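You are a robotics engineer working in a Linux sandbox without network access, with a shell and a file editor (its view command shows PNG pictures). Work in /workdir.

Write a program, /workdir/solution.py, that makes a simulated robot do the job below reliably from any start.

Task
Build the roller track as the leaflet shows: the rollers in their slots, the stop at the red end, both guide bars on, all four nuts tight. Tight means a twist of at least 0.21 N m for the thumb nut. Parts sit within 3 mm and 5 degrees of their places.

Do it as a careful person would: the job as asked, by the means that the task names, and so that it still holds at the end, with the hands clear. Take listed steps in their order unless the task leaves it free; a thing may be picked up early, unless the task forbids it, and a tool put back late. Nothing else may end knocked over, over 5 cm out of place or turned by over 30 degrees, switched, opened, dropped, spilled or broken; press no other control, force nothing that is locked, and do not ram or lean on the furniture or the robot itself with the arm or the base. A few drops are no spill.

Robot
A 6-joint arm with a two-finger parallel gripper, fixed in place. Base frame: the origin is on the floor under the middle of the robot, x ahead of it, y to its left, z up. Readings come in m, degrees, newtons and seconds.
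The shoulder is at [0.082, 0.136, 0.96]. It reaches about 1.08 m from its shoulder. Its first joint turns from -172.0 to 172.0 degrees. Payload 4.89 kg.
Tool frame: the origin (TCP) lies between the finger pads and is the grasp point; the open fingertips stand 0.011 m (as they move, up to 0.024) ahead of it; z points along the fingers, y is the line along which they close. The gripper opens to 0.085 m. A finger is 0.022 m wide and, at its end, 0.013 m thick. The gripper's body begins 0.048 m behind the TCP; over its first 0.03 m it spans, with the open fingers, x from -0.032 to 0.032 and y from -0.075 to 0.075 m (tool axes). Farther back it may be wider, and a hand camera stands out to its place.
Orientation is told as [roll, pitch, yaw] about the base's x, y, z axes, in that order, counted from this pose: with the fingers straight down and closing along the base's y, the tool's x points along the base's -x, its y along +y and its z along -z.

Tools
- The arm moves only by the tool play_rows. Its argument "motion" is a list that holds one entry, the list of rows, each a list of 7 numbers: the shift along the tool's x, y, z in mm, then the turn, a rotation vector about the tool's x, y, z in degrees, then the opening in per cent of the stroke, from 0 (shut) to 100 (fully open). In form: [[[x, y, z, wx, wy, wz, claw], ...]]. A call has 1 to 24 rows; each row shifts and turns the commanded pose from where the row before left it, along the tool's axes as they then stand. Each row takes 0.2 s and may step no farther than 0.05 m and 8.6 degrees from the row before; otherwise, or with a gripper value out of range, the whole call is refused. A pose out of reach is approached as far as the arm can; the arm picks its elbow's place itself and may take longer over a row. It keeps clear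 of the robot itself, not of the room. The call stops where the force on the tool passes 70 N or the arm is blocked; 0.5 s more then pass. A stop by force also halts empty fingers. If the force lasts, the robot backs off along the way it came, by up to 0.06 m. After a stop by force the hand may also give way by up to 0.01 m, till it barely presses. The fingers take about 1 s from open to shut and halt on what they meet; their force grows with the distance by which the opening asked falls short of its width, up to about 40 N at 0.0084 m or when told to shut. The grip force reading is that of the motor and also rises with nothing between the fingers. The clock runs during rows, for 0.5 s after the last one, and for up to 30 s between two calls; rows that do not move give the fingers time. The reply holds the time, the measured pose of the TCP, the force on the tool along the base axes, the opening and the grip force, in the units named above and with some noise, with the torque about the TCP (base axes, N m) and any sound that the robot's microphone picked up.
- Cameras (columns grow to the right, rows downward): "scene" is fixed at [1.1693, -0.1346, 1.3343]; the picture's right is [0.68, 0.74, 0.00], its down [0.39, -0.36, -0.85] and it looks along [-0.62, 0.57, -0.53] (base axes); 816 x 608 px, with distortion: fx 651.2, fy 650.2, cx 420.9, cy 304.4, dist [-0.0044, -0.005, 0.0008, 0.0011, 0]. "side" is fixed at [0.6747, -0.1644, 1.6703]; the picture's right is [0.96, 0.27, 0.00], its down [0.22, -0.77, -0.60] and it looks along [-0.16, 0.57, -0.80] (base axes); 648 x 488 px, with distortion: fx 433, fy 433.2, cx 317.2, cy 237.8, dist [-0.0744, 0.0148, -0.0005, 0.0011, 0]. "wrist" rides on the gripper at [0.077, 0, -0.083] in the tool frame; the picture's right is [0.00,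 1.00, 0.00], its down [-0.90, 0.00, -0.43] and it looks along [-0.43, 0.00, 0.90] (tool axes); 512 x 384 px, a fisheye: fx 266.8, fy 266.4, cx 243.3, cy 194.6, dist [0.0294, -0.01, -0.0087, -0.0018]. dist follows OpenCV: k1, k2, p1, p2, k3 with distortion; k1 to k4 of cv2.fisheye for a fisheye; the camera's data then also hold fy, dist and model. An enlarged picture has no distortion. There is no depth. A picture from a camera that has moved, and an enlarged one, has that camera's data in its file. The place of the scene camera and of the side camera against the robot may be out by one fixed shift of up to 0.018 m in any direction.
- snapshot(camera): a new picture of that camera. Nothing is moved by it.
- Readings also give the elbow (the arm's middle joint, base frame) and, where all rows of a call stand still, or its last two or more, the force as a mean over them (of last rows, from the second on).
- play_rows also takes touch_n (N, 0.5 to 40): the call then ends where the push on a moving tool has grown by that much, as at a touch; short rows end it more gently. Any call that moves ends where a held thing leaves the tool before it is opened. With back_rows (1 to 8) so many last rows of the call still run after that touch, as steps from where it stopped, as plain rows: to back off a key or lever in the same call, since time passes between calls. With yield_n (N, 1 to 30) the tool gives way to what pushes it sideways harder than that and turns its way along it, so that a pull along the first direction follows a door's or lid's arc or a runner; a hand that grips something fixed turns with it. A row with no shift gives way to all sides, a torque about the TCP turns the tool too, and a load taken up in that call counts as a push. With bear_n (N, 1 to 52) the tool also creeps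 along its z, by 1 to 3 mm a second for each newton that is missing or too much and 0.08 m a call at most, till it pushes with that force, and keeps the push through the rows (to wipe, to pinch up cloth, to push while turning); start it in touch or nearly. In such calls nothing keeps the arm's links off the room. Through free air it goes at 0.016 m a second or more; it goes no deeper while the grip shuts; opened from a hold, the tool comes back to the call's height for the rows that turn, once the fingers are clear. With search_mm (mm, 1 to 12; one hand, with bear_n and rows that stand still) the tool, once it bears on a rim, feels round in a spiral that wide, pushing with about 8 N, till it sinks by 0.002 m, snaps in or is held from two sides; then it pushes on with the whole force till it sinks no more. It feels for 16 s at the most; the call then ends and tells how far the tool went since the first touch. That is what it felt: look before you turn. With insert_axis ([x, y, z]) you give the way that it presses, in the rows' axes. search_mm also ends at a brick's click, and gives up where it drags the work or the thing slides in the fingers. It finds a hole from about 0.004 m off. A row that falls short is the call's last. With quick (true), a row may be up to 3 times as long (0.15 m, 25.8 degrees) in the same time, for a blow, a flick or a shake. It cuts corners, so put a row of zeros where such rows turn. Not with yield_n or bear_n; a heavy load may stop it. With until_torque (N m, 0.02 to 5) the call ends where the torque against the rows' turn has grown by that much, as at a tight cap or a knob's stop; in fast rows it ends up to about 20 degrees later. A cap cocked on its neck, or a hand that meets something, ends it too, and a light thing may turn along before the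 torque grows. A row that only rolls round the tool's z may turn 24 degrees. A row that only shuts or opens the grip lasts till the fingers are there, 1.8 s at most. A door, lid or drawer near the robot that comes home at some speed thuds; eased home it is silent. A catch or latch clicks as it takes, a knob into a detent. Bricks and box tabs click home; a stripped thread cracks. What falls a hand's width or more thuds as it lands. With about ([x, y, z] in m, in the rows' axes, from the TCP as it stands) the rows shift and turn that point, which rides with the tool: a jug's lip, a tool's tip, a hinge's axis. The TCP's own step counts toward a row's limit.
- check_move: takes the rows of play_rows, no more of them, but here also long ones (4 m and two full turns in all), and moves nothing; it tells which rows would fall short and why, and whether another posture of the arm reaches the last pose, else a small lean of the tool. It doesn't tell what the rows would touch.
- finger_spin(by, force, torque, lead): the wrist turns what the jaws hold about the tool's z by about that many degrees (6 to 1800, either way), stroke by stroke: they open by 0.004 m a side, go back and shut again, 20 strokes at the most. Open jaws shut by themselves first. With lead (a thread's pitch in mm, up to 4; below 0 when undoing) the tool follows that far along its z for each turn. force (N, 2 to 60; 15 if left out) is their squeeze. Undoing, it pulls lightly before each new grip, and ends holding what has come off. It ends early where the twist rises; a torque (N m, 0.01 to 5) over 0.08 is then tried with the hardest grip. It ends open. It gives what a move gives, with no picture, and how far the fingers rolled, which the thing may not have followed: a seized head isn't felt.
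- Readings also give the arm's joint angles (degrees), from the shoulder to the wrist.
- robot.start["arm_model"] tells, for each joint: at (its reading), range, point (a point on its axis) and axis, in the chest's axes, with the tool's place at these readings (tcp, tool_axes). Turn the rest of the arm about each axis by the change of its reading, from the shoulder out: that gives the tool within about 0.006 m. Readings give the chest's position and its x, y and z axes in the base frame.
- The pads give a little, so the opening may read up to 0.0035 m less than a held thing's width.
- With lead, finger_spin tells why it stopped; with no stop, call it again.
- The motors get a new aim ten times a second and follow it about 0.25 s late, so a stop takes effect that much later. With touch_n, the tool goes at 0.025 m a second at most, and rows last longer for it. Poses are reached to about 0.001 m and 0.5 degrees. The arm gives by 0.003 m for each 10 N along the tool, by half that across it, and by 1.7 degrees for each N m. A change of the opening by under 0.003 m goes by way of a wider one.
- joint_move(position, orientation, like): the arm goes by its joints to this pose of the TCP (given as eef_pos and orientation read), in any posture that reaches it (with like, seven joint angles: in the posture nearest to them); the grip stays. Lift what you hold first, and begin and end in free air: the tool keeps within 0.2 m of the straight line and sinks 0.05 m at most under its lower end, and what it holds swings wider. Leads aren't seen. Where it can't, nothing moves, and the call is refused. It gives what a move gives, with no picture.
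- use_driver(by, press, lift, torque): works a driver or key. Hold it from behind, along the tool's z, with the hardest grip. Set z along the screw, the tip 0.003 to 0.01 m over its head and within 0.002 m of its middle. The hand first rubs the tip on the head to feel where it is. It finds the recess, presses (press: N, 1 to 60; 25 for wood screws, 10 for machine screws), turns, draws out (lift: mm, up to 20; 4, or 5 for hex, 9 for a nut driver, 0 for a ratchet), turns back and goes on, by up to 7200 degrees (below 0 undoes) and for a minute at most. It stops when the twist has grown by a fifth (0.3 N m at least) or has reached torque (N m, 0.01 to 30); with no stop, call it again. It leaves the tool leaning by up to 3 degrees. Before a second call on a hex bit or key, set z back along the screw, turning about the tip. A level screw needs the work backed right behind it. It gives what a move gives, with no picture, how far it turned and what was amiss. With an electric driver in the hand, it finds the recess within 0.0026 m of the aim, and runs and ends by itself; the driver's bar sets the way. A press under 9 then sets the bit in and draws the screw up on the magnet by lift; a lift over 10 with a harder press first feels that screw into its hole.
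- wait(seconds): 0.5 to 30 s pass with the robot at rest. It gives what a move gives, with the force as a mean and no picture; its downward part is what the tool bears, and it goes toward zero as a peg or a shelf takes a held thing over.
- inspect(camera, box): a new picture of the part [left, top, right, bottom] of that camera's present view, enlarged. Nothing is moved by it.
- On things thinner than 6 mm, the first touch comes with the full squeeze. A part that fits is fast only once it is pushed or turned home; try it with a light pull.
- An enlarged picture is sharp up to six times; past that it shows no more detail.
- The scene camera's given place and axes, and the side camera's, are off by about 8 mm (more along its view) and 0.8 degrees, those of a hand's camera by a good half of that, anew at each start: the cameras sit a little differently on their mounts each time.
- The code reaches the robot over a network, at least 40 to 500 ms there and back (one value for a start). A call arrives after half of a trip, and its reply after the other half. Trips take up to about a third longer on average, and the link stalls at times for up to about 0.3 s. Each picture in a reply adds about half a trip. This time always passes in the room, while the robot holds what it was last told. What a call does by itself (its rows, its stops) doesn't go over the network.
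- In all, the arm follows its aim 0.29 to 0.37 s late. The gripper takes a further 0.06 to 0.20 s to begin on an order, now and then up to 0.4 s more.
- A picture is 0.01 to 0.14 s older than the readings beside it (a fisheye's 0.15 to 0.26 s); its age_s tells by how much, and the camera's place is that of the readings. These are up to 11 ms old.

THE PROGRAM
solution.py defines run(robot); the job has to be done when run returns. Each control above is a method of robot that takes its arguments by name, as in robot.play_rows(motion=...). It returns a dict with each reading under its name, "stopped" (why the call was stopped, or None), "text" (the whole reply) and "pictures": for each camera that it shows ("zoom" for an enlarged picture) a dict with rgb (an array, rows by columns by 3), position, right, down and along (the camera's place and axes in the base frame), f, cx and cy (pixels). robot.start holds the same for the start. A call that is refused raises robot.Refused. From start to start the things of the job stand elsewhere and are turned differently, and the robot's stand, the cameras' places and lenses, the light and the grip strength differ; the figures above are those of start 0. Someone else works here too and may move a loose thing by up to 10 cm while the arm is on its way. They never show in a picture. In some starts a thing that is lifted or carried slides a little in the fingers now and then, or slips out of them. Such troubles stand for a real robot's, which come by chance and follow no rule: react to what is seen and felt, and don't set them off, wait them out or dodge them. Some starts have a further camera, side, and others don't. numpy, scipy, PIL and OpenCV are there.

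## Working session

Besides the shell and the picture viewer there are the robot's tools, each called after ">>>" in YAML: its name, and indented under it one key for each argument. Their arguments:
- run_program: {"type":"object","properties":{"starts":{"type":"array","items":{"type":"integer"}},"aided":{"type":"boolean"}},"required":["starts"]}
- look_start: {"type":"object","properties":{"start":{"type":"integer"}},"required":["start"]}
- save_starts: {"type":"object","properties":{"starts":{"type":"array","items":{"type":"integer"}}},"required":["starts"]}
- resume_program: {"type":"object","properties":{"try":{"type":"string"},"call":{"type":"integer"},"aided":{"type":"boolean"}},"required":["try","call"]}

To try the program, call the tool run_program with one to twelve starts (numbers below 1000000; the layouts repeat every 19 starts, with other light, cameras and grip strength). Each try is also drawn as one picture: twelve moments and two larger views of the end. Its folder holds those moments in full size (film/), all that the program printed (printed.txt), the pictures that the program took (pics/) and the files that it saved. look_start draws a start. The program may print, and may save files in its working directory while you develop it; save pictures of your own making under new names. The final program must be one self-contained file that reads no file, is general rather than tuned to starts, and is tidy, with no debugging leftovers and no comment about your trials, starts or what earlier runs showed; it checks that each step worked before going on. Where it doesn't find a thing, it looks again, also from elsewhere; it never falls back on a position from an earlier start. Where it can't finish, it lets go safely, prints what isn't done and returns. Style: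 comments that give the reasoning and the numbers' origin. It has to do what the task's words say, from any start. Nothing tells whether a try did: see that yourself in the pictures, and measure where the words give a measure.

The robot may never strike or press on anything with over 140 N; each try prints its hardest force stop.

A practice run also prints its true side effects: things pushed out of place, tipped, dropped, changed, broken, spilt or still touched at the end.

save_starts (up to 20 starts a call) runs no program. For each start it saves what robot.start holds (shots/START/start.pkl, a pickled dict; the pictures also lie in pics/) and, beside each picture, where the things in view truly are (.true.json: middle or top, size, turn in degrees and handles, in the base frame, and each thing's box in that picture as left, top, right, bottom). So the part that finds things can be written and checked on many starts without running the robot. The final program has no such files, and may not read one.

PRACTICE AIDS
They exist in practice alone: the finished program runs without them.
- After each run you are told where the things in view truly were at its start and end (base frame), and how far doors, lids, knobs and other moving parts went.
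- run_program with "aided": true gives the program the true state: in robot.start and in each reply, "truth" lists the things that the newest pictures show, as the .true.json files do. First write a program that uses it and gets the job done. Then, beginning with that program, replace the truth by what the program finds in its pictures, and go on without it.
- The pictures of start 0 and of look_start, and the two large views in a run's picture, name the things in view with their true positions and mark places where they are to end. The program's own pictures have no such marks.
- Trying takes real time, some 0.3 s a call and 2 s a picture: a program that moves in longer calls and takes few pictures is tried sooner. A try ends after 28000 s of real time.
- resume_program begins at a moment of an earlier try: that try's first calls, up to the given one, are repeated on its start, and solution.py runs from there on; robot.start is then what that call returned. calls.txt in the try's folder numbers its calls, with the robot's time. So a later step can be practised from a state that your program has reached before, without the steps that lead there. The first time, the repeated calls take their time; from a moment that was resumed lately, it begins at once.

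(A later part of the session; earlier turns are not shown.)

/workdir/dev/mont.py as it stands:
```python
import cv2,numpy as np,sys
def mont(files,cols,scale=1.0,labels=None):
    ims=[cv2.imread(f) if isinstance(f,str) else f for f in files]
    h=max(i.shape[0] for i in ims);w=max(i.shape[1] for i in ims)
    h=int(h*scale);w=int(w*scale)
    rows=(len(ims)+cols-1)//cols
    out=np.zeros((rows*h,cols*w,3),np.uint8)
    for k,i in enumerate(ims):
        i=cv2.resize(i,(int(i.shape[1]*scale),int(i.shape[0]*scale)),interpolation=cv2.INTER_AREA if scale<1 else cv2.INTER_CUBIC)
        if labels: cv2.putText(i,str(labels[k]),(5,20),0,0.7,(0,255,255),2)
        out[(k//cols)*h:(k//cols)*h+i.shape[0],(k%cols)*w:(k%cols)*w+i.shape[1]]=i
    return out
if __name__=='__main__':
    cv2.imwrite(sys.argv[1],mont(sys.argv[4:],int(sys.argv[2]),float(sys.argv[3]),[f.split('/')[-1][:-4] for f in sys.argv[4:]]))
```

```bash
cd /workdir; cp dev/final_051.py solution.py; cat dev/lg.sh; ls runs/057_start307 runs/057_start307/film; grep -nE "FALL|BUMP|NOWAY|MISHAP|FORCE|BUILT|FAILED|locate|drag|survey" runs/057_start307/log.txt | tail -50; cat runs/057_start307/printed.txt | tail -20
```

```text
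#!/bin/bash
# digest of the logs: only what is unusual
for d in "$@"; do python3 - $d <<'P'
import sys,re
L=open(sys.argv[1]+'/log.txt').read().split('\n');n=1;out=[];past=[];ff=0
def nums(s): return [float(x) for x in re.findall(r'-?\d+\.?\d*(?:e[-+]\d+)?',s)]
lift=None;trials=0
for l in L:
    w=l.split(' ')[0];v=nums(l);add=lambda t=l:out.append(f'#{n} '+t)
    if w=='BUILT': n+=1
    elif w=='START': y0=v[1] if v else None;turns=[]
    elif w=='turn': turns.append('%d'%v[1]);ff=v[2]
    elif w=='nut':
        past.append('%.1f/%s/%s'%(v[0],'+'.join(turns),'%d'%((y0-v[2])%360) if y0 is not None and len(v)>2 else '?'))
    elif w=='sits':
        if 'None' in l or abs(v[2])>3.8 or abs(v[4])>2.2 or abs(v[0])>3.5: add()
    elif w=='shows':
        if 'None' in l or ('nut' not in l and v[-1]<.88) or ('nut' in l and max(map(abs,v[:2]))>2): add()
    elif w=='lifted': lift=v
    elif w=='in':
        if 'None' in l or abs(v[0]-lift[0])>2 or abs(v[2]-lift[2])>2.8 or abs(v[4]-lift[4])>2.5: add(l+' was '+str(lift[:5]))
    elif w in('seat','search'):
        if abs(v[2])>2 or w=='search': add(w+' '+str(v[:3]))
    elif w=='take:':
        if 'touched' in l: add('take '+str(v[:3]))
    elif l.startswith('  trial'): trials+=1
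    elif w in('locate','near'):
        if 'None' in l or 'False' in l or (trials>1 and w=='locate' and 0): add(l+f' t{trials}')
        trials=0
    elif w=='frame': out.append('agree %.2f'%v[-1])
    elif w=='survey': add(l[:20])
    elif w in('drag','empty'): add(l[:50])
    elif w.isupper(): add()
print('==',sys.argv[1],'built',n-1,'top/turns/past',*past,'grip',ff)
print(' | '.join(re.sub(r' +',' ',o).replace(',','')[:150] for o in out[:50]))
P
done
runs/057_start307:
calls.txt
film
film.png
log.txt
pics
printed.txt
solution.py
state.pkl

runs/057_start307/film:
00_0s.png
01_38s.png
02_67s.png
03_107s.png
04_137s.png
05_195s.png
06_243s.png
07_345s.png
08_428s.png
09_593s.png
10_699s.png
11_797s.png
2:survey [8, 1, 2, 4] end -0.54 [105.4 360.9 133.5] [64.0 0.0 -7.4]
4:locate roller True [-289.3 -7.7 20.0] [0.0 0.0 89.7] [-289.4 -14.4 25.5] [0.0 0.1 89.8]
8:FALL roller 7 11 [-46.4 -0.8 150.0] [179.8 -0.1 -90.3] 126.7
9:MISHAP let fall [-46.4 -0.8 150.0] [179.8 -0.1 -90.3] 32.5 126.7
10:survey [9, 1, 2, 4] end -0.54 [105.4 361.1 133.5] [64.0 0.0 -7.3]
12:locate roller True [-132.7 9.2 20.0] [0.0 0.0 90.7] [-135.5 -4.5 46.2] [-0.0 6.5 90.1]
16:FALL roller 1 6 [-88.3 3.5 149.4] [179.9 -3.0 -90.3] 188.5
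17:MISHAP let fall [-88.3 3.5 149.4] [179.9 -3.0 -90.3] 32.8 188.5
18:survey [9, 1, 2, 4] end -0.54 [105.5 361.0 133.5] [64.0 0.0 -7.4]
20:locate roller True [-135.5 10.7 20.0] [0.0 0.0 89.8] [-136.0 0.4 35.3] [0.0 0.1 90.0]
27:BUILT roller 270.9
29:locate roller True [-345.2 -7.9 20.0] [0.0 0.0 89.5] [-345.2 -14.4 26.3] [0.0 0.4 89.8]
33:FALL roller 4 11 [-215.4 -8.4 150.8] [180.0 -0.3 -90.0] 307.8
34:MISHAP let fall [-215.4 -8.4 150.8] [180.0 -0.3 -90.0] 32.4 307.8
35:survey [7, 1, 2, 4] end -0.54 [105.6 360.7 133.5] [64.0 0.0 -7.3]
37:locate roller True [-310.3 -2.7 20.0] [0.0 0.0 90.3] [-310.3 -12.3 34.1] [0.0 0.2 90.4]
41:FALL roller 1 9 [-256.7 -9.1 150.7] [-179.8 -0.1 -89.8] 369.5
42:MISHAP let fall [-256.7 -9.1 150.7] [-179.8 -0.1 -89.8] 32.9 369.5
43:survey [8, 1, 2, 4] end -0.54 [105.3 360.8 133.5] [64.0 -0.0 -7.3]
45:locate roller True [-309.8 -2.0 20.0] [0.0 0.0 89.8] [-309.8 -11.9 34.7] [0.0 0.2 89.9]
53:BUILT roller 457.2
55:locate roller True [-401.5 -7.8 20.0] [0.0 0.0 89.7] [-401.4 -14.2 25.4] [0.0 0.1 89.8]
62:BUILT roller 503.8
66:locate roller True [-499.3 61.3 20.0] [0.0 0.0 101.7] [-499.8 59.4 12.5] [0.0 0.0 101.4]
70:FALL roller 2 12 [-379.8 12.8 151.5] [167.7 -0.7 -78.8] 544.3
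71:MISHAP let fall [-379.8 12.8 151.5] [167.7 -0.7 -78.8] 33.0 544.3
72:survey [5, 1, 2, 4] end -0.54 [105.9 360.8 133.5] [64.0 0.0 -7.2]
73:FORCE ['fetch', 'locate', 'travel', 'move', 'play', '_note'] 582.2
74:MISHAP stopped in row 17: the force on the tool passed it [-490.9 69.4 148.9] [168.1 -0.1 -89.8] 85.3 582.2
75:survey [5, 1, 2, 4] end -0.54 [106.4 360.9 133.5] [64.0 0.0 -7.2]
76:FORCE ['fetch', 'locate', 'travel', 'move', 'play', '_note'] 620.5
77:MISHAP stopped in row 17: the force on the tool passed it [-490.7 68.0 150.6] [168.0 -0.5 -89.1] 85.3 620.5
78:survey [5, 1, 2, 4] end -0.54 [106.0 361.0 133.5] [64.0 0.0 -7.2]
79:FORCE ['fetch', 'locate', 'travel', 'move', 'play', '_note'] 659.4
80:MISHAP stopped in row 18: the force on the tool passed it [-490.7 68.4 149.9] [168.1 -0.3 -89.6] 85.3 659.4
81:survey [5, 1, 2, 4] end -0.54 [105.3 361.0 133.5] [64.0 0.0 -7.3]
82:MISHAP a move fell short [-496.6 68.9 149.4] [164.1 0.5 -88.7] 78.7 698.6
83:MISHAP a move fell short [322.8 -63.1 338.8] [-176.8 2.2 -135.6] 85.3 710.5
84:survey [5, 1, 2, 4] end -0.54 [105.3 360.8 133.5] [64.0 0.0 -7.2]
85:FORCE ['fetch', 'locate', 'travel', 'move', 'play', '_note'] 744.8
86:MISHAP stopped in row 18: the force on the tool passed it [-490.6 68.2 148.3] [168.2 -0.2 -89.3] 85.3 744.8
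87:survey [5, 1, 2, 4] end -0.54 [105.9 361.0 133.5] [64.0 0.0 -7.4]
88:MISHAP a move fell short [-496.6 70.6 149.4] [164.0 0.9 -88.9] 79.8 785.0
100:FAILED the roller could not be built in
    job.give_up(reason)
    ~~~~~~~~~~~^^^^^^^^
  File "solution.py", line 1992, in give_up
    self.survey()
    ~~~~~~~~~~~^^
  File "solution.py", line 1988, in survey
    super().survey()
    ~~~~~~~~~~~~~~^^
  File "solution.py", line 1292, in survey
    self.views = [self.look_at([x, y, 0], 0.36, yaw, 22) for x, y, yaw in STATIONS]
                  ~~~~~~~~~~~~^^^^^^^^^^^^^^^^^^^^^^^^^^
  File "solution.py", line 1202, in look_at
    self.travel(self.viewpoint(point, height, yaw, slant))
    ~~~~~~~~~~~^^^^^^^^^^^^^^^^^^^^^^^^^^^^^^^^^^^^^^^^^^^
  File "solution.py", line 1194, in travel
    self.arm.move(start, *way, end, target)
    ~~~~~~~~~~~~~^^^^^^^^^^^^^^^^^^^^^^^^^^
  File "solution.py", line 410, in move
    raise Mishap(stopped or "a move fell short")
<run_path>.Mishap: a move fell short
```

```bash
cd /workdir; for s in 300 301 302 303 304 305 306 307; do echo "$s: $(grep -E '^FALL' runs/057_start$s/log.txt | awk '{print $2}' | sort | uniq -c | tr '\n' ' ')"; done; n=$(grep -n "BUILT guide" runs/057_start301/log.txt | tail -1 | cut -d: -f1); tail -n +$n runs/057_start301/log.txt | grep -vE "^ring|^  hole|^take|^lifted" | cut -c1-170 | head -120
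```

```text
300:       2 end       4 guide       7 roller       3 thumb 
301:       2 guide      12 roller       3 thumb 
302:       1 end       6 roller 
303:       3 guide       8 roller       2 thumb 
304:       2 end       2 guide      10 roller       5 thumb 
305:       2 end      11 roller 
306:       2 end       1 guide       5 roller 
307:       5 roller 
BUILT guide bar 1637.8
  nut 0 966 782 17
locate thumb nut True [231.5 164.6 9.0] [0.0 0.0 45.1] [231.6 164.4 9.0] [0.0 0.0 45.1]
near [232.3 165.1 9.0] [0.0 0.0 45.1] grasp [0.0 0.0 18.4] [180.0 0.0 135.0] 40.0
FALL thumb nut 1 7 [230.7 125.3 148.1] [179.7 0.1 180.0] 1675.5
MISHAP let fall [230.7 125.3 148.1] [179.7 0.1 180.0] 35.5 1675.5
survey [0, 0, 0, 4] end -0.54 [-51.6 303.4 133.5] [64.0 0.0 1.5]
  nut 0 804 939 18
locate thumb nut True [204.7 224.9 9.0] [0.0 0.0 45.1] [204.6 224.9 9.0] [0.0 0.0 45.1]
near [204.1 225.4 9.0] [0.0 0.0 45.1] grasp [0.0 0.0 18.4] [-180.0 0.0 -135.0] 40.0
in hand [-0.1 -1.1 18.3] [179.9 -0.1 -134.9] 29.9
seat [ 0.82 -0.37  6.4 ] [-0.7 -0.6  0. ] [-0.04  0.01 -0.02] touched
search [ 3.65 -7.01  1.1 ] [-0.55 -0.4   5.63] stopped in row 3: it sank and bears again, or is held from two sides; the commanded pose is now the measured one
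shows nut None
MISHAP it does not sit in its place [161.1 82.9 155.2] [-179.9 0.1 -15.2] 33.4 1762.8
survey [0, 1, 0, 3] end -0.55 [-49.0 302.9 133.5] [64.0 0.0 1.9]
nut top 77.0 []
  nut 0 986 808 17
locate thumb nut True [319.0 185.9 9.0] [0.0 0.0 45.1] [318.9 185.7 9.0] [0.0 0.0 45.1]
near [318.5 187.0 9.0] [0.0 0.0 45.1] grasp [0.0 0.0 18.4] [-180.0 0.0 -135.0] 40.0
in hand [0.1 0.3 18.9] [-179.9 0.3 -134.9] 27.9
seat [0.03 0.03 0.3 ] [ 0.8  0.3 -0.1] [-0.05  0.03  0.  ] touched
shows nut [-0.3 0.4 0.0] [0.0 0.0 0.0]
BUILT thumb nut 1860.7
  nut 0 1009 823 22
locate thumb nut True [377.2 152.7 9.0] [0.0 0.0 45.1] [377.1 152.6 9.0] [0.0 0.0 45.1]
near [376.6 152.3 9.0] [0.0 0.0 45.1] grasp [0.0 0.0 18.4] [180.0 0.0 -60.0] 40.0
FALL thumb nut 13 15 [157.4 -90.5 124.6] [179.6 -0.3 -0.1] 1901.4
MISHAP let fall [157.4 -90.5 124.6] [179.6 -0.3 -0.1] 35.5 1901.4
survey [0, 1, 0, 1] end -0.55 [-50.5 303.0 133.5] [64.0 0.0 1.7]
  nut 0 947 853 19
locate thumb nut True [241.2 273.1 9.0] [0.0 0.0 45.1] [241.3 273.1 9.0] [0.0 0.0 45.1]
near [240.7 273.5 9.0] [0.0 0.0 45.1] grasp [0.0 0.0 18.4] [-180.0 0.0 -135.0] 40.0
FALL thumb nut 18 24 [223.7 -48.4 149.5] [179.6 -0.2 -165.2] 1977.3
MISHAP let fall [223.7 -48.4 149.5] [179.6 -0.2 -165.2] 36.1 1977.3
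survey [0, 1, 0, 0] end -0.54 [-50.6 303.3 133.5] [64.0 0.0 1.4]
survey [0, 1, 0, 0] end -0.54 [-49.5 303.2 133.5] [64.0 0.0 1.5]
  nut 58 505 863 58
locate thumb nut True [208.7 32.3 9.0] [0.0 0.0 45.1] [211.4 30.7 15.9] [180.0 45.0 0.1]
near [211.4 30.7 15.9] [180.0 45.0 0.1] grasp [-5.2 0.0 -11.9] [0.0 -20.0 180.0] 40.0
BUMP 4 [228.0 30.5 52.5] [179.8 -25.1 179.9] 40.0
  nut 5 706 838 5
locate thumb nut True [156.9 33.6 9.0] [0.0 0.0 45.1] [157.1 33.8 46.7] [0.0 45.0 105.1]
NOWAY
  nut 5 737 893 5
locate thumb nut True [160.1 26.5 9.0] [0.0 0.0 45.1] [157.6 33.0 45.1] [0.0 45.0 105.1]
NOWAY
  nut 5 727 894 5
locate thumb nut True [160.4 26.5 9.0] [0.0 0.0 45.1] [157.4 33.6 47.1] [0.0 45.0 105.1]
NOWAY
  nut 5 725 887 5
locate thumb nut True [160.0 26.6 9.0] [0.0 0.0 45.1] [157.8 32.3 43.5] [0.0 45.0 105.1]
NOWAY
  nut 5 738 899 5
locate thumb nut True [160.4 26.6 9.0] [0.0 0.0 45.1] [157.8 33.0 45.2] [0.0 45.0 105.1]
NOWAY
  nut 5 733 883 5
locate thumb nut True [160.5 26.5 9.0] [0.0 0.0 45.1] [157.7 33.0 45.2] [0.0 45.0 105.1]
NOWAY
  nut 5 736 894 5
locate thumb nut True [159.9 27.0 9.0] [0.0 0.0 45.1] [157.2 34.3 48.4] [0.0 45.0 105.1]
NOWAY
  nut 5 720 880 5
locate thumb nut True [159.9 26.8 9.0] [0.0 0.0 45.1] [157.3 34.0 47.0] [0.0 45.0 105.1]
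NOWAY
  nut 5 728 896 5
locate thumb nut True [160.5 26.2 9.0] [0.0 0.0 45.1] [157.9 32.9 45.3] [0.0 45.0 105.1]
NOWAY
  nut 5 733 896 5
locate thumb nut True [160.3 26.2 9.0] [0.0 0.0 45.1] [157.9 32.8 45.2] [0.0 45.0 105.1]
NOWAY
  nut 5 739 892 5
locate thumb nut True [160.1 26.6 9.0] [0.0 0.0 45.1] [157.7 33.0 45.1] [0.0 45.0 105.1]
NOWAY
  nut 34 375 778 34
locate thumb nut True [215.2 30.8 9.0] [0.0 0.0 45.1] [205.7 30.2 13.5] [179.9 90.0 0.0]
NOWAY
  nut 52 99 677 52
locate thumb nut True [270.3 19.6 9.0] [0.0 0.0 45.1] None
survey [0, 1, 0, 0] end -0.54 [-49.9 303.4 133.5] [64.0 0.0 1.7]
  nut 34 344 763 34
locate thumb nut True [212.2 30.6 9.0] [0.0 0.0 45.1] [204.9 30.9 13.5] [179.9 90.0 0.0]
near [204.9 30.9 13.5] [179.9 90.0 0.0] grasp [-13.7 0.0 -7.1] [0.0 -55.0 180.0] 40.0
BUMP 327 [214.4 30.8 30.8] [179.9 -34.5 -179.8] 40.0
  nut 52 98 683 52
locate thumb nut True [270.1 20.1 9.0] [0.0 0.0 45.1] [266.7 13.2 25.2] [-180.0 45.0 -89.9]
NOWAY
  nut 40 102 721 40
locate thumb nut True [265.8 7.0 9.0] [0.0 0.0 45.1] [265.3 24.8 19.3] [89.9 90.0 0.0]
NOWAY
  nut 29 79 757 29
locate thumb nut True [264.3 41.0 9.0] [0.0 0.0 45.1] [266.9 19.4 21.1] [-105.1 90.0 0.0]
NOWAY
  nut 41 98 746 41
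locate thumb nut True [270.4 2.6 9.0] [0.0 0.0 45.1] [264.2 24.6 20.5] [74.9 90.0 0.0]
NOWAY
  nut 29 97 775 29
locate thumb nut True [262.0 37.8 9.0] [0.0 0.0 45.1] [266.9 21.1 19.0] [-105.1 90.0 0.0]
NOWAY
  nut 41 125 799 41
locate thumb nut True [269.6 6.6 9.0] [0.0 0.0 45.1] [264.4 24.3 20.0] [74.9 90.0 0.0]
NOWAY
  nut 29 77 753 29
locate thumb nut True [262.1 37.6 9.0] [0.0 0.0 45.1] [266.7 20.8 19.9] [-105.1 90.0 0.0]
NOWAY
  nut 41 101 754 41
locate thumb nut True [269.1 5.9 9.0] [0.0 0.0 45.1] [265.8 23.3 19.1] [74.9 90.0 0.0]
NOWAY
  nut 29 89 776 29
locate thumb nut True [260.9 40.6 9.0] [0.0 0.0 45.1] [266.7 20.8 19.8] [-105.1 90.0 0.0]
NOWAY
  nut 41 123 776 41
locate thumb nut True [268.8 6.4 9.0] [0.0 0.0 45.1] [266.7 20.3 13.5] [74.9 90.0 0.0]
NOWAY
  nut 29 95 764 29
locate thumb nut True [261.0 42.1 9.0] [0.0 0.0 45.1] [266.7 21.4 20.0] [-105.1 90.0 0.0]
NOWAY
  nut 29 97 727 29
locate thumb nut True [263.6 29.6 9.0] [0.0 0.0 45.1] [266.5 19.5 20.4] [-105.1 90.0 0.0]
NOWAY
```

View /workdir/runs/057_start301/film.png

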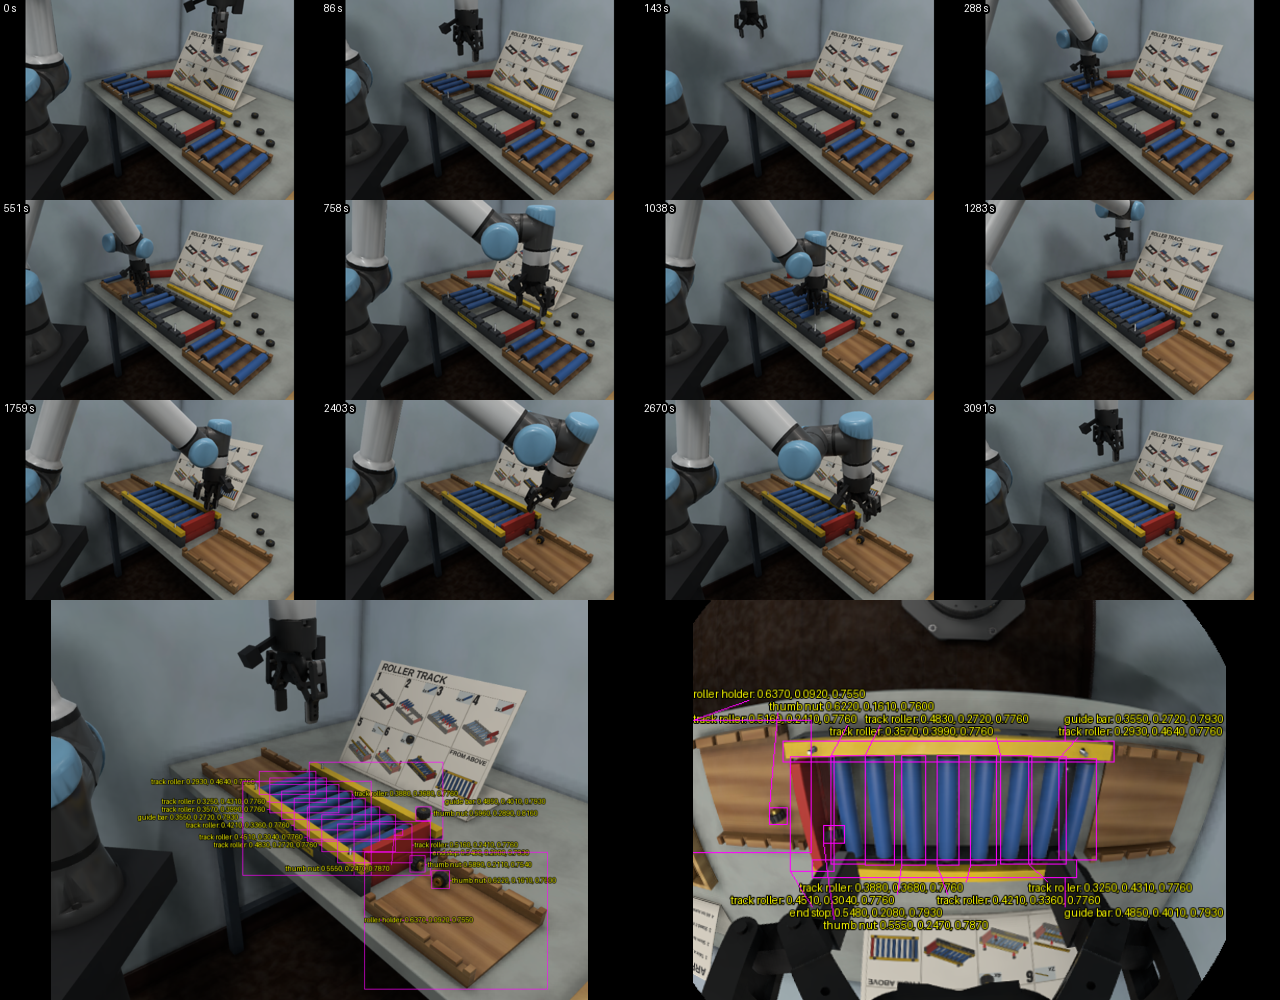

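```bash
cd /workdir; for d in runs/03[257]_* runs/046_* runs/050_*; do [ -f $d/log.txt ] && awk -v d=$d '/^locate/{k=$2} /^MISHAP/{print d, k, substr($0,1,130)}' $d/log.txt; done | cut -c6-170; grep -h "Beginning" runs/051_*/printed.txt | cut -c1-150
```

```text
032_start15 end MISHAP stopped in row 9: the held thing left the tool; th [-295.6 92.1 151.3] [179.6 0.3 -149.6] 0.0 482.9
032_start15 thumb MISHAP stopped in row 6: the held thing left the tool; th [241.0 259.7 82.9] [179.6 -0.1 -89.9] 0.4 1394.3
032_start15 thumb MISHAP stopped in row 1: the held thing left the tool; th [261.7 314.6 79.1] [-179.9 24.9 -74.9] 0.0 1912.5
032_start26 thumb MISHAP it has slid, and its ring does not tell which way [155.4 -91.1 122.9] [179.9 -0.1 -165.1] 26.9 951.5
032_start26 thumb MISHAP it has slid, and its ring does not tell which way [-157.9 -90.6 122.2] [-179.9 -0.1 -90.0] 26.9 1637.3
035_start18 guide MISHAP it does not go into its place [109.6 91.6 137.9] [180.0 -4.0 -0.3] 20.4 797.8
035_start30 roller MISHAP stopped in row 6: the held thing left the tool; th [-301.5 -0.4 98.1] [-179.8 0.1 -92.6] 0.1 159.6
035_start30 roller MISHAP stopped in row 14: the held thing left the tool; t [-178.6 20.8 112.2] [-179.7 5.0 90.0] 0.0 327.6
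035_start39 roller MISHAP stopped in row 6: the held thing left the tool; th [-334.0 -0.6 97.7] [180.0 -0.2 -87.3] 0.0 213.1
035_start39 thumb MISHAP stopped in row 24: the held thing left the tool; t [-152.7 127.1 150.6] [-176.1 -24.6 66.5] 0.0 1263.5
037_start101 guide MISHAP stopped in row 1: the held thing left the tool; th [-23.2 210.9 81.9] [180.0 0.1 -176.5] 0.1 548.0
037_start101 guide MISHAP stopped in row 8: the held thing left the tool; th [-29.5 72.4 152.0] [179.7 -0.5 -176.7] 0.2 614.2
037_start105 guide MISHAP stopped in row 6: the held thing left the tool; th [-115.9 172.5 82.6] [179.9 -0.1 178.2] 0.0 737.6
037_start105 guide MISHAP stopped in row 6: the held thing left the tool; th [16.9 167.3 82.6] [-179.9 -0.2 -2.8] 0.0 804.2
037_start105 thumb MISHAP stopped in row 9: the held thing left the tool; th [158.6 124.3 148.8] [-179.9 0.2 -89.8] 0.0 1472.9
037_start105 thumb MISHAP stopped in row 6: the held thing left the tool; th [448.2 169.1 84.5] [179.9 0.0 -89.9] 0.0 1536.6
037_start105 thumb MISHAP it has slid, and its ring does not tell which way [-155.7 -91.3 125.4] [179.9 -0.1 179.9] 27.2 2000.6
037_start106 roller MISHAP stopped in row 1: the held thing left the tool; th [-449.6 151.8 83.6] [-179.8 0.1 67.4] 0.0 271.0
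037_start106 thumb MISHAP stopped in row 9: the held thing left the tool; th [205.3 124.1 149.9] [-179.8 -0.4 -90.0] 0.3 1334.6
037_start106 thumb MISHAP it has slid, and its ring does not tell which way [-157.8 89.5 122.8] [-180.0 -0.1 -90.3] 26.7 1401.0
037_start106 thumb MISHAP it has slid, and its ring does not tell which way [-157.2 90.2 123.4] [-179.8 -0.1 -89.9] 27.1 1500.9
037_start107 roller MISHAP stopped in row 6: the held thing left the tool; th [-299.9 -25.6 97.5] [-180.0 -0.1 -104.8] 0.1 113.2
037_start107 roller MISHAP stopped in row 6: the held thing left the tool; th [-353.4 -11.7 97.4] [-179.7 -0.1 -104.7] 0.0 230.3
037_start107 roller MISHAP stopped in row 7: the held thing left the tool; th [-338.6 17.5 150.0] [179.9 0.3 -104.5] 0.1 399.9
037_start109 roller MISHAP stopped in row 8: the held thing left the tool; th [-100.6 -3.4 151.2] [179.8 0.3 -91.7] 0.0 128.7
037_start109 thumb MISHAP stopped in row 10: the held thing left the tool; t [276.9 125.9 150.8] [179.6 5.3 -104.9] 0.2 1801.0
046_start114 roller MISHAP stopped in row 14: the held thing left the tool; t [-180.7 -43.5 113.5] [179.9 4.9 -90.3] 0.0 270.2
046_start114 thumb MISHAP stopped in row 14: the held thing left the tool; t [-47.1 126.8 150.5] [-150.3 19.2 -39.7] 0.3 1546.0
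046_start115 roller MISHAP stopped in row 12: the held thing left the tool; t [182.3 12.1 151.6] [-178.0 -0.1 -91.4] 0.1 425.9
046_start123 guide MISHAP stopped in row 6: the held thing left the tool; th [10.4 225.9 81.7] [-179.9 0.1 -4.4] 0.0 548.9
046_start132 roller MISHAP it does not sit in its place [133.2 34.9 112.1] [180.0 -18.1 90.0] 31.0 553.2
046_start132 thumb MISHAP stopped in row 22: the held thing left the tool; t [-222.3 104.4 152.1] [-179.7 14.9 -105.1] 0.1 1667.0
046_start132 thumb MISHAP it has slid, and its ring does not tell which way [-159.1 -93.1 123.5] [179.9 0.0 -179.9] 26.9 1910.6
050_start213 roller MISHAP stopped in row 6: the held thing left the tool; th [388.0 -21.6 98.5] [-179.8 -0.1 -89.6] 0.0 431.9
050_start213 thumb MISHAP it has slid, and its ring does not tell which way [-157.6 92.3 123.3] [179.9 0.2 -89.8] 27.6 1349.4
050_start214 thumb MISHAP it has slid, and its ring does not tell which way [158.2 -91.3 124.4] [179.8 0.0 -164.9] 26.8 939.6
050_start215 roller MISHAP stopped in row 11: the held thing left the tool; t [-89.4 3.3 142.2] [-180.0 0.3 -90.2] 0.0 171.4
050_start215 thumb MISHAP stopped in row 10: the held thing left the tool; t [176.0 122.8 152.3] [-179.6 0.0 -89.9] 0.1 1257.3
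050_start217 roller MISHAP stopped in row 6: the held thing left the tool; th [-428.6 8.5 96.5] [-180.0 0.4 -92.9] 0.1 261.8
050_start217 roller MISHAP stopped in row 6: the held thing left the tool; th [295.7 -25.9 100.2] [-179.9 -0.2 -91.0] 0.0 425.8
050_start218 roller MISHAP stopped in row 6: the held thing left the tool; th [297.9 -2.0 97.3] [-179.9 -0.2 -97.2] 0.2 378.3
050_start219 roller MISHAP stopped in row 6: the held thing left the tool; th [-378.3 -1.1 97.3] [179.6 -0.4 -95.4] 0.1 258.2
050_start219 roller MISHAP stopped in row 13: the held thing left the tool; t [91.2 -0.8 146.8] [-179.3 0.5 -90.0] 0.0 573.9
050_start219 guide MISHAP stopped in row 6: the held thing left the tool; th [-10.0 206.7 83.0] [-179.9 -0.3 -176.9] 0.0 856.4
050_start219 guide MISHAP stopped in row 1: the held thing left the tool; th [-115.5 170.7 81.7] [179.9 0.1 179.2] 0.0 1060.8
050_start220 roller MISHAP stopped in row 6: the held thing left the tool; th [-356.8 4.0 97.3] [179.6 0.0 -92.9] 0.1 260.4
Beginning again with the end stop: stopped in row 8: the held thing left the tool; the commanded pose is now the measured one
Beginning again with the thumb nut: stopped in row 9: the held thing left the tool; the commanded pose is now the measured one
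Beginning again with the roller: stopped in row 8: the held thing left the tool; the commanded pose is now the measured one
Beginning again with the roller: stopped in row 6: the held thing left the tool; the commanded pose is now the measured one
Beginning again with the guide bar: stopped in row 13: the held thing left the tool; the commanded pose is now the measured one
Beginning again with the thumb nut: it has slid, and its ring does not tell which way
Beginning again with the roller: stopped in row 6: the held thing left the tool; the commanded pose is now the measured one
Beginning again with the roller: stopped in row 9: the held thing left the tool; the commanded pose is now the measured one
Beginning again with the roller: stopped in row 7: the held thing left the tool; the commanded pose is now the measured one
Beginning again with the roller: stopped in row 1: the held thing left the tool; the commanded pose is now the measured one
Beginning again with the end stop: stopped in row 6: the held thing left the tool; the commanded pose is now the measured one
```

```bash
cd /workdir; for d in runs/03[257]_* runs/046_* runs/050_* runs/057_*; do [ -f $d/log.txt ] && awk -v d=$d '/^locate/{k=$2} /^lifted/{w=$8} /^in hand/{h=$0} /^seat/{s=$0} /^search/{if(k=="thumb")print d, w, h, substr(s,1,28), substr($0,1,30)}' $d/log.txt; done | cut -c6-190;  for d in runs/03[257]_* runs/046_* runs/050_* runs/057_*; do [ -f $d/log.txt ] && awk '/^locate/{k=$2} /^in hand/{if(k=="thumb")print $NF}' $d/log.txt; done | sort -n | uniq -c | tr '\n' ' '
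```

```text
032_start15 27.4 in hand [-0.5 0.0 17.8] [179.9 0.0 150.0] 27.4 seat [ 0.47 -0.23  6.2 ] [-0 search [ 1.11  0.13 -0.8 ] [ 1
032_start15 28.0 in hand [0.8 0.0 19.1] [179.9 -0.1 -135.0] 28.0 seat [-0.54 -0.12  5.9 ] [ 0 search [ 1.37  0.24 -1.5 ] [ 0
032_start15 27.4 in hand [-1.8 0.0 18.4] [-179.9 -0.1 -75.1] 27.0 seat [ 0.44 -0.35  2.8 ] [0. search [-1.54  1.77 -4.1 ] [ 0
032_start15 27.0 in hand [0.5 0.1 18.7] [180.0 0.0 134.9] 26.7 seat [-0.61  0.84  6.9 ] [0. search [1.01 0.06 0.2 ] [ 0.21
032_start21 27.3 in hand [0.3 0.0 18.2] [180.0 0.0 150.3] 27.3 seat [0.21 0.28 2.4 ] [ 0.4  search [ 0.21  0.85 -0.4 ] [0.
032_start21 26.8 in hand [-0.3 -0.0 18.3] [-179.8 -0.5 -134.6] 26.8 seat [0.51 0.64 6.1 ] [ 0.1  search [ 0.09  1.21 -0.8 ] [-0
032_start21 27.9 in hand [-0.6 -0.0 18.8] [180.0 -0.1 -134.9] 27.9 seat [ 0.76 -0.51  6.8 ] [0. search [-0.37  0.9   0.  ] [-0
032_start24 27.2 in hand [0.0 -0.0 18.3] [179.7 0.1 -134.6] 27.2 seat [-0.9  -0.37  7.  ] [0. search [ 0.38  0.9  -0.  ] [ 0
032_start24 27.1 in hand [-0.6 0.1 18.3] [-179.8 -0.1 -135.2] 27.1 seat [0.27 0.58 5.8 ] [ 0.8  search [ 0.13  1.14 -0.2 ] [0.
032_start6 27.3 in hand [-0.5 0.0 18.3] [179.9 0.1 -135.0] 27.3 seat [-0.4   0.89  6.2 ] [ 0 search [ 0.02  0.18 -0.2 ] [-0
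035_start21 27.2 in hand [-0.2 0.1 18.4] [179.9 0.3 150.0] 27.2 seat [ 1.03 -0.17  6.9 ] [0. search [ 0.04  0.96 -0.3 ] [-0
035_start21 27.1 in hand [-0.8 0.2 18.9] [179.9 -0.1 -134.9] 27.1 seat [1.19 0.36 6.9 ] [ 0.   search [-0.09  0.93 -0.  ] [0.
035_start21 27.1 in hand [-0.2 -0.2 18.1] [179.9 -0.0 -135.1] 27.1 seat [-0.37  0.66  5.6 ] [ 2 search [-0.37  1.8  -1.2 ] [0.
035_start21 27.6 in hand [0.4 -0.2 18.3] [179.7 -0.1 164.9] 27.6 seat [-0.26 -0.48  6.6 ] [-0 search [-0.11  1.08 -0.5 ] [1.
035_start36 28.0 in hand [-1.2 -0.1 19.4] [-179.9 -0.1 -120.0] 28.0 seat [ 0.05 -0.17  6.7 ] [-0 search [-0.59  0.75 -0.  ] [0.
035_start36 27.5 in hand [-0.4 -0.1 18.0] [-179.9 -0.2 -134.8] 27.5 seat [-0.02  0.34  6.5 ] [-1 search [-0.59  1.47 -1.1 ] [-0
035_start48 28.0 in hand [1.2 0.2 17.4] [179.7 -0.1 -134.9] 28.0 seat [0.81 0.09 6.1 ] [ 0.2  search [ 1.17  0.31 -0.2 ] [ 0
035_start48 27.1 in hand [-0.1 0.1 18.2] [-180.0 0.0 -134.8] 27.1 seat [-0.25 -0.38  6.9 ] [-0 search [ 0.81  0.4  -0.4 ] [ 0
037_start103 27.8 in hand [-0.5 0.1 18.7] [-179.8 0.5 -134.7] 27.8 seat [-0.26  1.07  6.7 ] [-0 search [ 1.44 -0.2  -1.5 ] [ 0
037_start105 27.9 in hand [-0.5 0.3 17.8] [-179.9 -0.1 -45.1] 27.2 seat [0.56 0.24 6.8 ] [ 0.2  search [-1.13 -0.33 -0.2 ] [-0
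037_start105 27.4 in hand [-1.0 0.3 19.1] [-179.9 0.0 -135.1] 27.4 seat [-0.52  0.02  5.6 ] [-0 search [-0.73  0.79 -0.3 ] [-0
037_start107 28.3 in hand [-0.4 0.0 18.6] [-179.9 0.1 -135.0] 28.3 seat [ 0.27 -0.49  5.7 ] [ 0 search [ 0.97 -0.07 -0.4 ] [1.
037_start107 27.6 in hand [-2.5 0.1 22.4] [141.0 -9.7 78.4] 27.6 seat [-0.25 -0.07  6.7 ] [ 0 search [ 0.24 -0.57 -0.1 ] [-0
037_start108 27.7 in hand [0.1 0.2 18.5] [179.9 0.2 -14.8] 27.7 seat [-0.03 -0.15  6.4 ] [-1 search [-0.38 -0.5   0.1 ] [-1
037_start109 27.7 in hand [-0.2 -0.1 18.5] [179.9 -0.1 -135.0] 27.7 seat [ 0.69 -0.18  7.1 ] [ 1 search [-0.51  1.16 -0.1 ] [-0
037_start109 27.2 in hand [-0.6 -0.1 17.8] [-179.9 0.1 -134.6] 27.2 seat [-0.77 -0.14  6.6 ] [1. search [-0.55  1.34 -0.2 ] [0.
037_start110 27.6 in hand [-0.7 -0.1 19.1] [179.9 -0.0 150.1] 27.6 seat [-0.34  0.52  6.8 ] [0. search [ 0.93 -0.61  0.1 ] [-0
046_start113 27.2 in hand [-0.5 -0.1 18.8] [-179.6 -0.5 -30.0] 27.2 seat [-0.    0.38  6.3 ] [-0 search [-0.93 -0.25 -0.5 ] [-2
046_start113 27.4 in hand [-0.5 -0.2 19.5] [180.0 0.0 -134.7] 27.4 seat [0.25 0.4  6.3 ] [-0.8  search [ 0.74 -0.24  0.1 ] [-1
046_start114 27.5 in hand [-0.5 0.2 19.1] [180.0 0.0 135.0] 27.5 seat [0.36 0.64 6.9 ] [-0.3  search [ 0.71 -0.99  0.1 ] [-0
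046_start116 27.9 in hand [-1.0 0.2 18.9] [179.8 -0.1 164.9] 27.9 seat [-0.19 -0.69  7.2 ] [0. search [-0.12  0.52  0.1 ] [0.
046_start117 27.7 in hand [-0.8 0.1 18.9] [179.9 -0.1 -134.9] 27.7 seat [-0.18 -0.61  6.3 ] [ 0 search [0.31 0.31 0.1 ] [ 0.82
046_start120 27.8 in hand [0.8 -0.0 18.1] [-179.9 0.4 -135.1] 27.8 seat [0.99 0.62 6.6 ] [-0.1  search [ 0.49 -0.3   0.  ] [-1
046_start120 26.9 in hand [0.5 0.0 18.0] [-180.0 0.0 -134.9] 26.9 seat [-0.14  0.15  6.3 ] [-0 search [-0.56 -0.28 -0.1 ] [-0
046_start126 28.1 in hand [-0.0 -0.0 19.1] [180.0 -0.1 -134.7] 28.1 seat [ 0.52 -1.24  6.8 ] [-0 search [-0.75  0.88  0.  ] [ 0
046_start129 27.7 in hand [0.4 0.2 19.1] [179.7 0.1 149.8] 27.7 seat [0.72 0.81 6.3 ] [-0.9  search [ 0.93 -0.11  0.2 ] [-0
046_start129 28.2 in hand [0.2 0.2 18.0] [-179.6 0.1 -135.1] 28.2 seat [0.53 0.39 5.6 ] [ 0.3  search [ 1.17 -0.25 -0.7 ] [-0
046_start129 27.3 in hand [0.1 -0.0 17.6] [-179.9 -0.2 -135.0] 27.3 seat [0.71 0.35 6.5 ] [-0.7  search [ 0.5  -0.43 -0.1 ] [-1
046_start129 26.5 in hand [1.9 -0.0 19.7] [-180.0 -0.1 -135.3] 26.5 seat [0.52 0.41 6.2 ] [-0.2  search [ 0.66 -0.3   0.2 ] [-0
046_start132 27.7 in hand [-0.1 0.1 18.9] [-179.7 -0.3 -135.0] 27.7 seat [-0.52  0.36  6.7 ] [ 0 search [ 0.75  0.08 -0.  ] [-0
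050_start215 28.1 in hand [-0.9 0.1 18.1] [180.0 -0.1 -134.9] 28.1 seat [0.34 0.16 5.9 ] [ 1.4  search [ 0.05  0.86 -0.4 ] [-0
050_start215 26.8 in hand [-0.4 0.1 18.6] [179.9 -0.4 -135.1] 26.8 seat [-0.6  -0.51  6.9 ] [ 1 search [-0.31  1.19 -0.2 ] [-0
050_start216 28.2 in hand [0.1 -0.1 19.1] [-179.9 -0.1 -135.1] 28.2 seat [ 0.03 -0.35  6.4 ] [ 2 search [ 0.67 -0.14  0.4 ] [ 0
050_start218 28.1 in hand [0.1 0.1 17.8] [-179.9 0.1 165.3] 27.3 seat [0.2  1.25 6.5 ] [-0.2  search [ 1.4   0.19 -0.6 ] [-0
050_start218 27.7 in hand [0.6 0.1 18.4] [172.4 -13.2 -149.3] 27.7 seat [0.25 0.64 5.8 ] [ 0.4  search [ 0.74  0.57 -0.1 ] [ 1
050_start218 27.5 in hand [-1.8 0.3 18.5] [180.0 0.0 -135.2] 26.9 seat [ 0.3 -0.5  5.5] [ 1.   search [ 0.44  1.62 -1.3 ] [0.
050_start219 28.1 in hand [-0.6 0.1 18.5] [180.0 0.0 -45.1] 28.1 seat [-0.04  0.44  6.5 ] [-0 search [-0.89  0.58  0.3 ] [-1
050_start219 27.5 in hand [-1.0 -0.1 18.0] [-179.9 0.2 -134.9] 27.5 seat [0.65 0.17 6.9 ] [ 0.4  search [-0.7   1.23 -0.4 ] [ 0
050_start219 27.5 in hand [-1.1 0.1 18.5] [-179.9 -0.2 -135.2] 27.5 seat [-0.08 -0.62  7.2 ] [-0 search [-1.    1.01  0.3 ] [0.
050_start220 27.4 in hand [0.3 -0.1 17.9] [-179.6 0.2 -135.2] 27.4 seat [0.24 0.03 5.8 ] [1.2 0 search [ 0.52  0.74 -0.3 ] [2.
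050_start220 28.1 in hand [-0.0 -0.1 18.1] [-179.8 -0.1 -134.9] 28.1 seat [ 0.43 -0.88  6.9 ] [ 0 search [ 0.22  0.6  -0.1 ] [0.
057_start301 29.9 in hand [-0.1 -1.1 18.3] [179.9 -0.1 -134.9] 29.9 seat [ 0.82 -0.37  6.4 ] [-0 search [ 3.65 -7.01  1.1 ] [-0
057_start303 27.7 in hand [0.6 0.3 18.9] [179.9 0.0 119.9] 27.7 seat [0.96 0.32 6.8 ] [0.3 0 search [0.61 0.82 0.3 ] [1.25 
057_start304 27.9 in hand [-0.1 0.0 18.2] [-179.8 0.2 -135.3] 27.9 seat [0.97 0.77 6.9 ] [ 0.2  search [-1.01  0.49  0.  ] [-0
057_start304 26.7 in hand [0.5 -0.0 17.5] [179.9 0.2 134.9] 26.7 seat [0.46 0.91 6.  ] [-1.2  search [-0.1   0.49 -0.2 ] [-1
      1 26.5       1 26.6       7 26.7       7 26.8       8 26.9       2 27.0      19 27.1      19 27.2      15 27.3      18 27.4      16 27.5      17 27.6      15 27.7       4 27.8      12 27.9      17 28.0      12 28.1       6 28.2       5 28.3       1 28.4       1 29.9 
```

```bash
cd /workdir; n=$(grep -n "FALL" runs/057_start303/log.txt | tail -1 | cut -d: -f1); tail -n +$n runs/057_start303/log.txt | grep -vE "^ring|^  hole|^take|^lifted" | cut -c1-150 | head -60; grep -h "^  nut" runs/0[345]*/log.txt | awk '{printf "%d %.2f\n", ($2>0), $3/$4}' | awk '{k=$1" "sprintf("%.2f",int($2*20)/20); c[k]++} END{for(k in c)print k, c[k]}' | sort -n | tr '\n' ';'
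```

```text
FALL thumb nut 3 17 [246.0 125.0 150.0] [-180.0 -14.1 -135.0] 1572.0
MISHAP let fall [246.0 125.0 150.0] [-180.0 -14.1 -135.0] 36.7 1572.0
survey [0, 0, 0, 3] end -0.54 [2.0 394.0 133.5] [64.0 -0.0 -4.3]
  nut 0 716 741 22
locate thumb nut True [222.3 81.8 9.0] [0.0 0.0 45.0] [223.9 82.1 9.0] [0.0 0.0 45.0]
near [220.9 81.7 9.0] [0.0 0.0 45.0] grasp [1.9 -1.9 18.1] [180.0 10.0 -45.0] 40.0
BUMP 21 [228.0 80.9 52.7] [180.0 10.1 0.3] 40.0
  nut 0 681 729 22
locate thumb nut True [222.5 82.0 9.0] [0.0 0.0 45.0] [223.5 82.0 12.5] [0.0 0.0 45.0]
near [223.5 82.9 12.5] [0.0 0.0 45.0] grasp [10.3 0.0 14.8] [180.0 -40.0 180.0] 34.0
BUMP 3 [241.7 102.1 47.7] [179.9 -40.1 -134.9] 34.0
  nut 0 563 640 53
locate thumb nut True [225.7 81.1 9.0] [0.0 0.0 45.0] [222.7 81.6 9.0] [0.0 0.0 45.0]
NOWAY
  nut 54 439 642 54
locate thumb nut True [226.0 81.0 9.0] [0.0 0.0 45.0] None
  nut 0 998 821 17
locate thumb nut True [285.0 260.7 9.0] [0.0 0.0 45.0] [285.1 260.6 9.0] [0.0 0.0 45.0]
near [286.0 260.9 9.0] [0.0 0.0 45.0] grasp [0.0 0.0 18.4] [180.0 0.0 120.0] 40.0
in hand [0.6 0.3 18.9] [179.9 0.0 119.9] 27.7
seat [0.96 0.32 6.8 ] [0.3 0.1 0.7] [ 0.01 -0.02 -0.01] touched
search [0.61 0.82 0.3 ] [1.25 1.1  4.29] stopped in row 3: it sank and bears again, or is held from two sides; the commanded pose is now the measured 
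shows nut [0.8 0.8 0.0] [0.0 0.0 0.0]
BUILT thumb nut 1750.8
  nut 0 939 737 18
locate thumb nut True [292.1 342.9 9.0] [0.0 0.0 45.0] [292.1 342.8 9.0] [0.0 0.0 45.0]
near [291.7 344.1 9.0] [0.0 0.0 45.0] grasp [-3.6 -2.1 18.0] [180.0 15.0 -150.0] 40.0
in hand [0.8 0.1 18.3] [172.5 -13.2 -149.3] 28.3
seat [-0.02  0.65 -0.  ] [-0.4  0.5  1.9] [ 0.06 -0.02  0.03] touched
shows nut [-0.0 1.1 0.0] [0.0 0.0 0.0]
BUILT thumb nut 1796.8
survey [0, 0, 0, 1] end -0.54 [2.2 393.9 133.5] [64.0 0.0 -4.5]
  nut 0 733 761 23
locate thumb nut True [222.2 82.2 9.0] [0.0 0.0 45.0] [223.6 82.5 9.0] [0.0 0.0 45.0]
near [221.0 81.7 9.0] [0.0 0.0 45.0] grasp [1.9 -1.9 18.1] [180.0 10.0 -45.0] 40.0
BUMP 30 [228.5 81.5 52.9] [-179.9 9.9 0.1] 40.0
  nut 0 691 733 22
locate thumb nut True [222.6 82.4 9.0] [0.0 0.0 45.0] [222.7 82.3 9.0] [0.0 0.0 45.0]
near [222.4 82.1 9.0] [0.0 0.0 45.0] grasp [13.3 0.0 18.3] [180.0 -40.0 180.0] 34.0
BUMP 3 [242.3 102.4 44.4] [-179.8 -40.3 -135.3] 34.0
  nut 53 332 664 53
locate thumb nut True [225.8 81.4 9.0] [0.0 0.0 45.0] None
  nut 23 615 757 23
locate thumb nut True [222.6 82.3 9.0] [0.0 0.0 45.0] [214.9 79.5 12.0] [-0.0 45.0 15.0]
NOWAY
  nut 0 682 758 22
locate thumb nut True [222.4 82.1 9.0] [0.0 0.0 45.0] [224.5 83.0 12.8] [0.0 0.0 45.0]
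NOWAY
  nut 24 591 724 24
locate thumb nut True [222.7 81.9 9.0] [0.0 0.0 45.0] [215.5 77.8 12.0] [0.0 45.0 30.0]
NOWAY
  nut 0 773 753 22
locate thumb nut True [222.0 82.0 9.0] [0.0 0.0 45.0] [223.4 82.9 9.0] [0.0 0.0 45.0]
NOWAY
  nut 0 673 744 24
locate thumb nut True [222.5 82.0 9.0] [0.0 0.0 45.0] [222.2 81.9 9.0] [0.0 0.0 45.0]
NOWAY
  nut 23 621 753 23
locate thumb nut True [222.4 82.1 9.0] [0.0 0.0 45.0] [214.7 79.2 12.0] [-0.0 45.0 15.0]
NOWAY
0 0.85 9;0 0.90 5;0 0.95 2;0 1.00 1;0 1.05 2;0 1.10 42;0 1.15 67;0 1.20 94;0 1.25 23;0 1.30 3;1 -0.25 2;1 0.05 1;1 0.10 17;1 0.15 6;1 0.40 2;1 0.45 2;1 0.50 1;1 0.55 10;1 0.60 3;1 0.65 3;1 0.70 1;1 0.75 2;1 0.80 29;
```

```bash
cd /workdir; for s in 302 305 306; do echo == $s; n=$(grep -n "FALL" runs/057_start$s/log.txt | tail -1 | cut -d: -f1); tail -n +$n runs/057_start$s/log.txt | grep -vE "^ring|^  hole|^take|^lifted" | cut -c1-150 | head -24; done; python3 dev/mont.py view/a.png 2 0.8 $(for s in 302 303 305 306; do ls runs/057_start$s/film/11_*; done)
```

```text
== 302
FALL end stop 18 18 [122.6 1.8 132.6] [179.9 0.2 -89.9] 1092.9
MISHAP let fall [122.6 1.8 132.6] [179.9 0.2 -89.9] 23.2 1092.9
survey [0, 1, 2, 4] end -0.54 [-28.5 390.1 133.5] [64.0 0.0 1.6]
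  trial True 0.0 0.8
  trial False 0.0 0.27
locate end stop False [57.5 14.8 21.0] [0.0 0.0 89.9] [59.7 0.1 50.8] [0.6 -0.4 90.0]
NOWAY
  trial True 0.0 0.72
  trial False 0.0 0.15
locate end stop False [57.7 18.8 21.0] [0.0 0.0 90.0] [59.7 0.2 51.8] [0.2 -0.2 90.0]
NOWAY
  trial True 0.0 0.73
  trial False 0.0 0.85
  trial True 0.02 inf
  trial False 0.02 0.22
locate end stop False [58.6 18.8 21.0] [0.0 0.0 89.9] [59.7 0.3 50.9] [0.6 -0.4 90.0]
NOWAY
  trial True 0.0 0.73
  trial False 0.0 0.15
locate end stop False [57.8 18.9 21.0] [0.0 0.0 90.2] [59.5 0.3 51.7] [0.1 -0.0 90.0]
NOWAY
  trial True 0.0 0.71
  trial False 0.0 0.15
locate end stop False [58.3 18.6 21.0] [0.0 0.0 90.1] [59.7 0.4 52.2] [0.1 -0.2 90.0]
== 305
FALL end stop 14 15 [120.9 -1.4 139.4] [-179.7 -0.2 -90.0] 1486.7
MISHAP let fall [120.9 -1.4 139.4] [-179.7 -0.2 -90.0] 23.9 1486.7
survey [0, 2, 2, 4] end -0.54 [37.2 365.9 133.5] [64.0 0.0 8.6]
  trial True 0.0 0.84
  trial False 0.0 0.23
locate end stop False [100.0 15.1 21.0] [0.0 0.0 90.6] [101.7 -2.0 52.2] [0.4 -0.9 90.1]
NOWAY
  trial True 0.0 0.77
  trial False 0.0 0.36
  trial True 0.02 inf
  trial False 0.02 0.47
  trial True 0.04 0.63
  trial False 0.04 0.49
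locate end stop False [101.2 19.3 21.0] [0.0 0.0 90.5] [101.8 -1.7 52.9] [-0.1 -1.0 90.2]
near [101.6 -1.7 52.5] [-0.1 -1.4 90.1] grasp [0.0 0.0 17.0] [180.0 0.0 180.0] 54.0
empty 44.5
  trial True 0.0 0.75
  trial False 0.0 0.44
  trial True 0.02 inf
  trial False 0.02 0.55
  trial True 0.04 inf
  trial False 0.04 0.56
locate end stop False [102.2 18.7 21.0] [0.0 0.0 90.4] [102.2 -1.8 52.9] [-0.0 -1.0 90.3]
near [101.9 -1.7 52.7] [-0.0 -1.4 90.2] grasp [-0.0 -0.0 17.0] [180.0 0.0 180.0] 54.0
== 306
FALL guide bar 6 10 [-68.7 -36.8 151.2] [-179.9 0.1 -179.6] 1234.5
MISHAP let fall [-68.7 -36.8 151.2] [-179.9 0.1 -179.6] 27.0 1234.5
survey [0, 1, 3, 4] end -0.54 [86.1 389.1 133.5] [64.0 0.0 -4.3]
  trial True 0.0 inf
  trial False 0.0 inf
  trial True 0.02 0.47
  trial False 0.02 0.62
  trial True 0.04 0.7
  trial False 0.04 1.36
locate guide bar True [-37.4 86.5 8.0] [0.0 0.0 9.0] [-55.5 88.0 51.0] [2.1 1.8 8.7]
drag [-4.95 32.63  0.  ] [-5.24 32.02 -8.86] [-0.7  0.9  0.1] time_s: 1298.2
eef_pos: [0.5182, 0.5547, 0.8198]
orientation: [0.2, -0.1, 53.7]
contact_force: [-0.7, 0.9, 0.1]
ft_torque: [-0.02, 0.0, -0.01]
grip_width: 0.0
finger_force: 20.5
joint angles: [39.6, 41.3, 0.0, 82.5, 123.8, 89.8, -14.1]
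elbow: [0.2703, 0.1832, 1.2781]
joints allow a turn about the to
  trial True 0.0 1.0
  trial False 0.0 0.6
  trial True 0.02 inf
  trial False 0.02 inf
```

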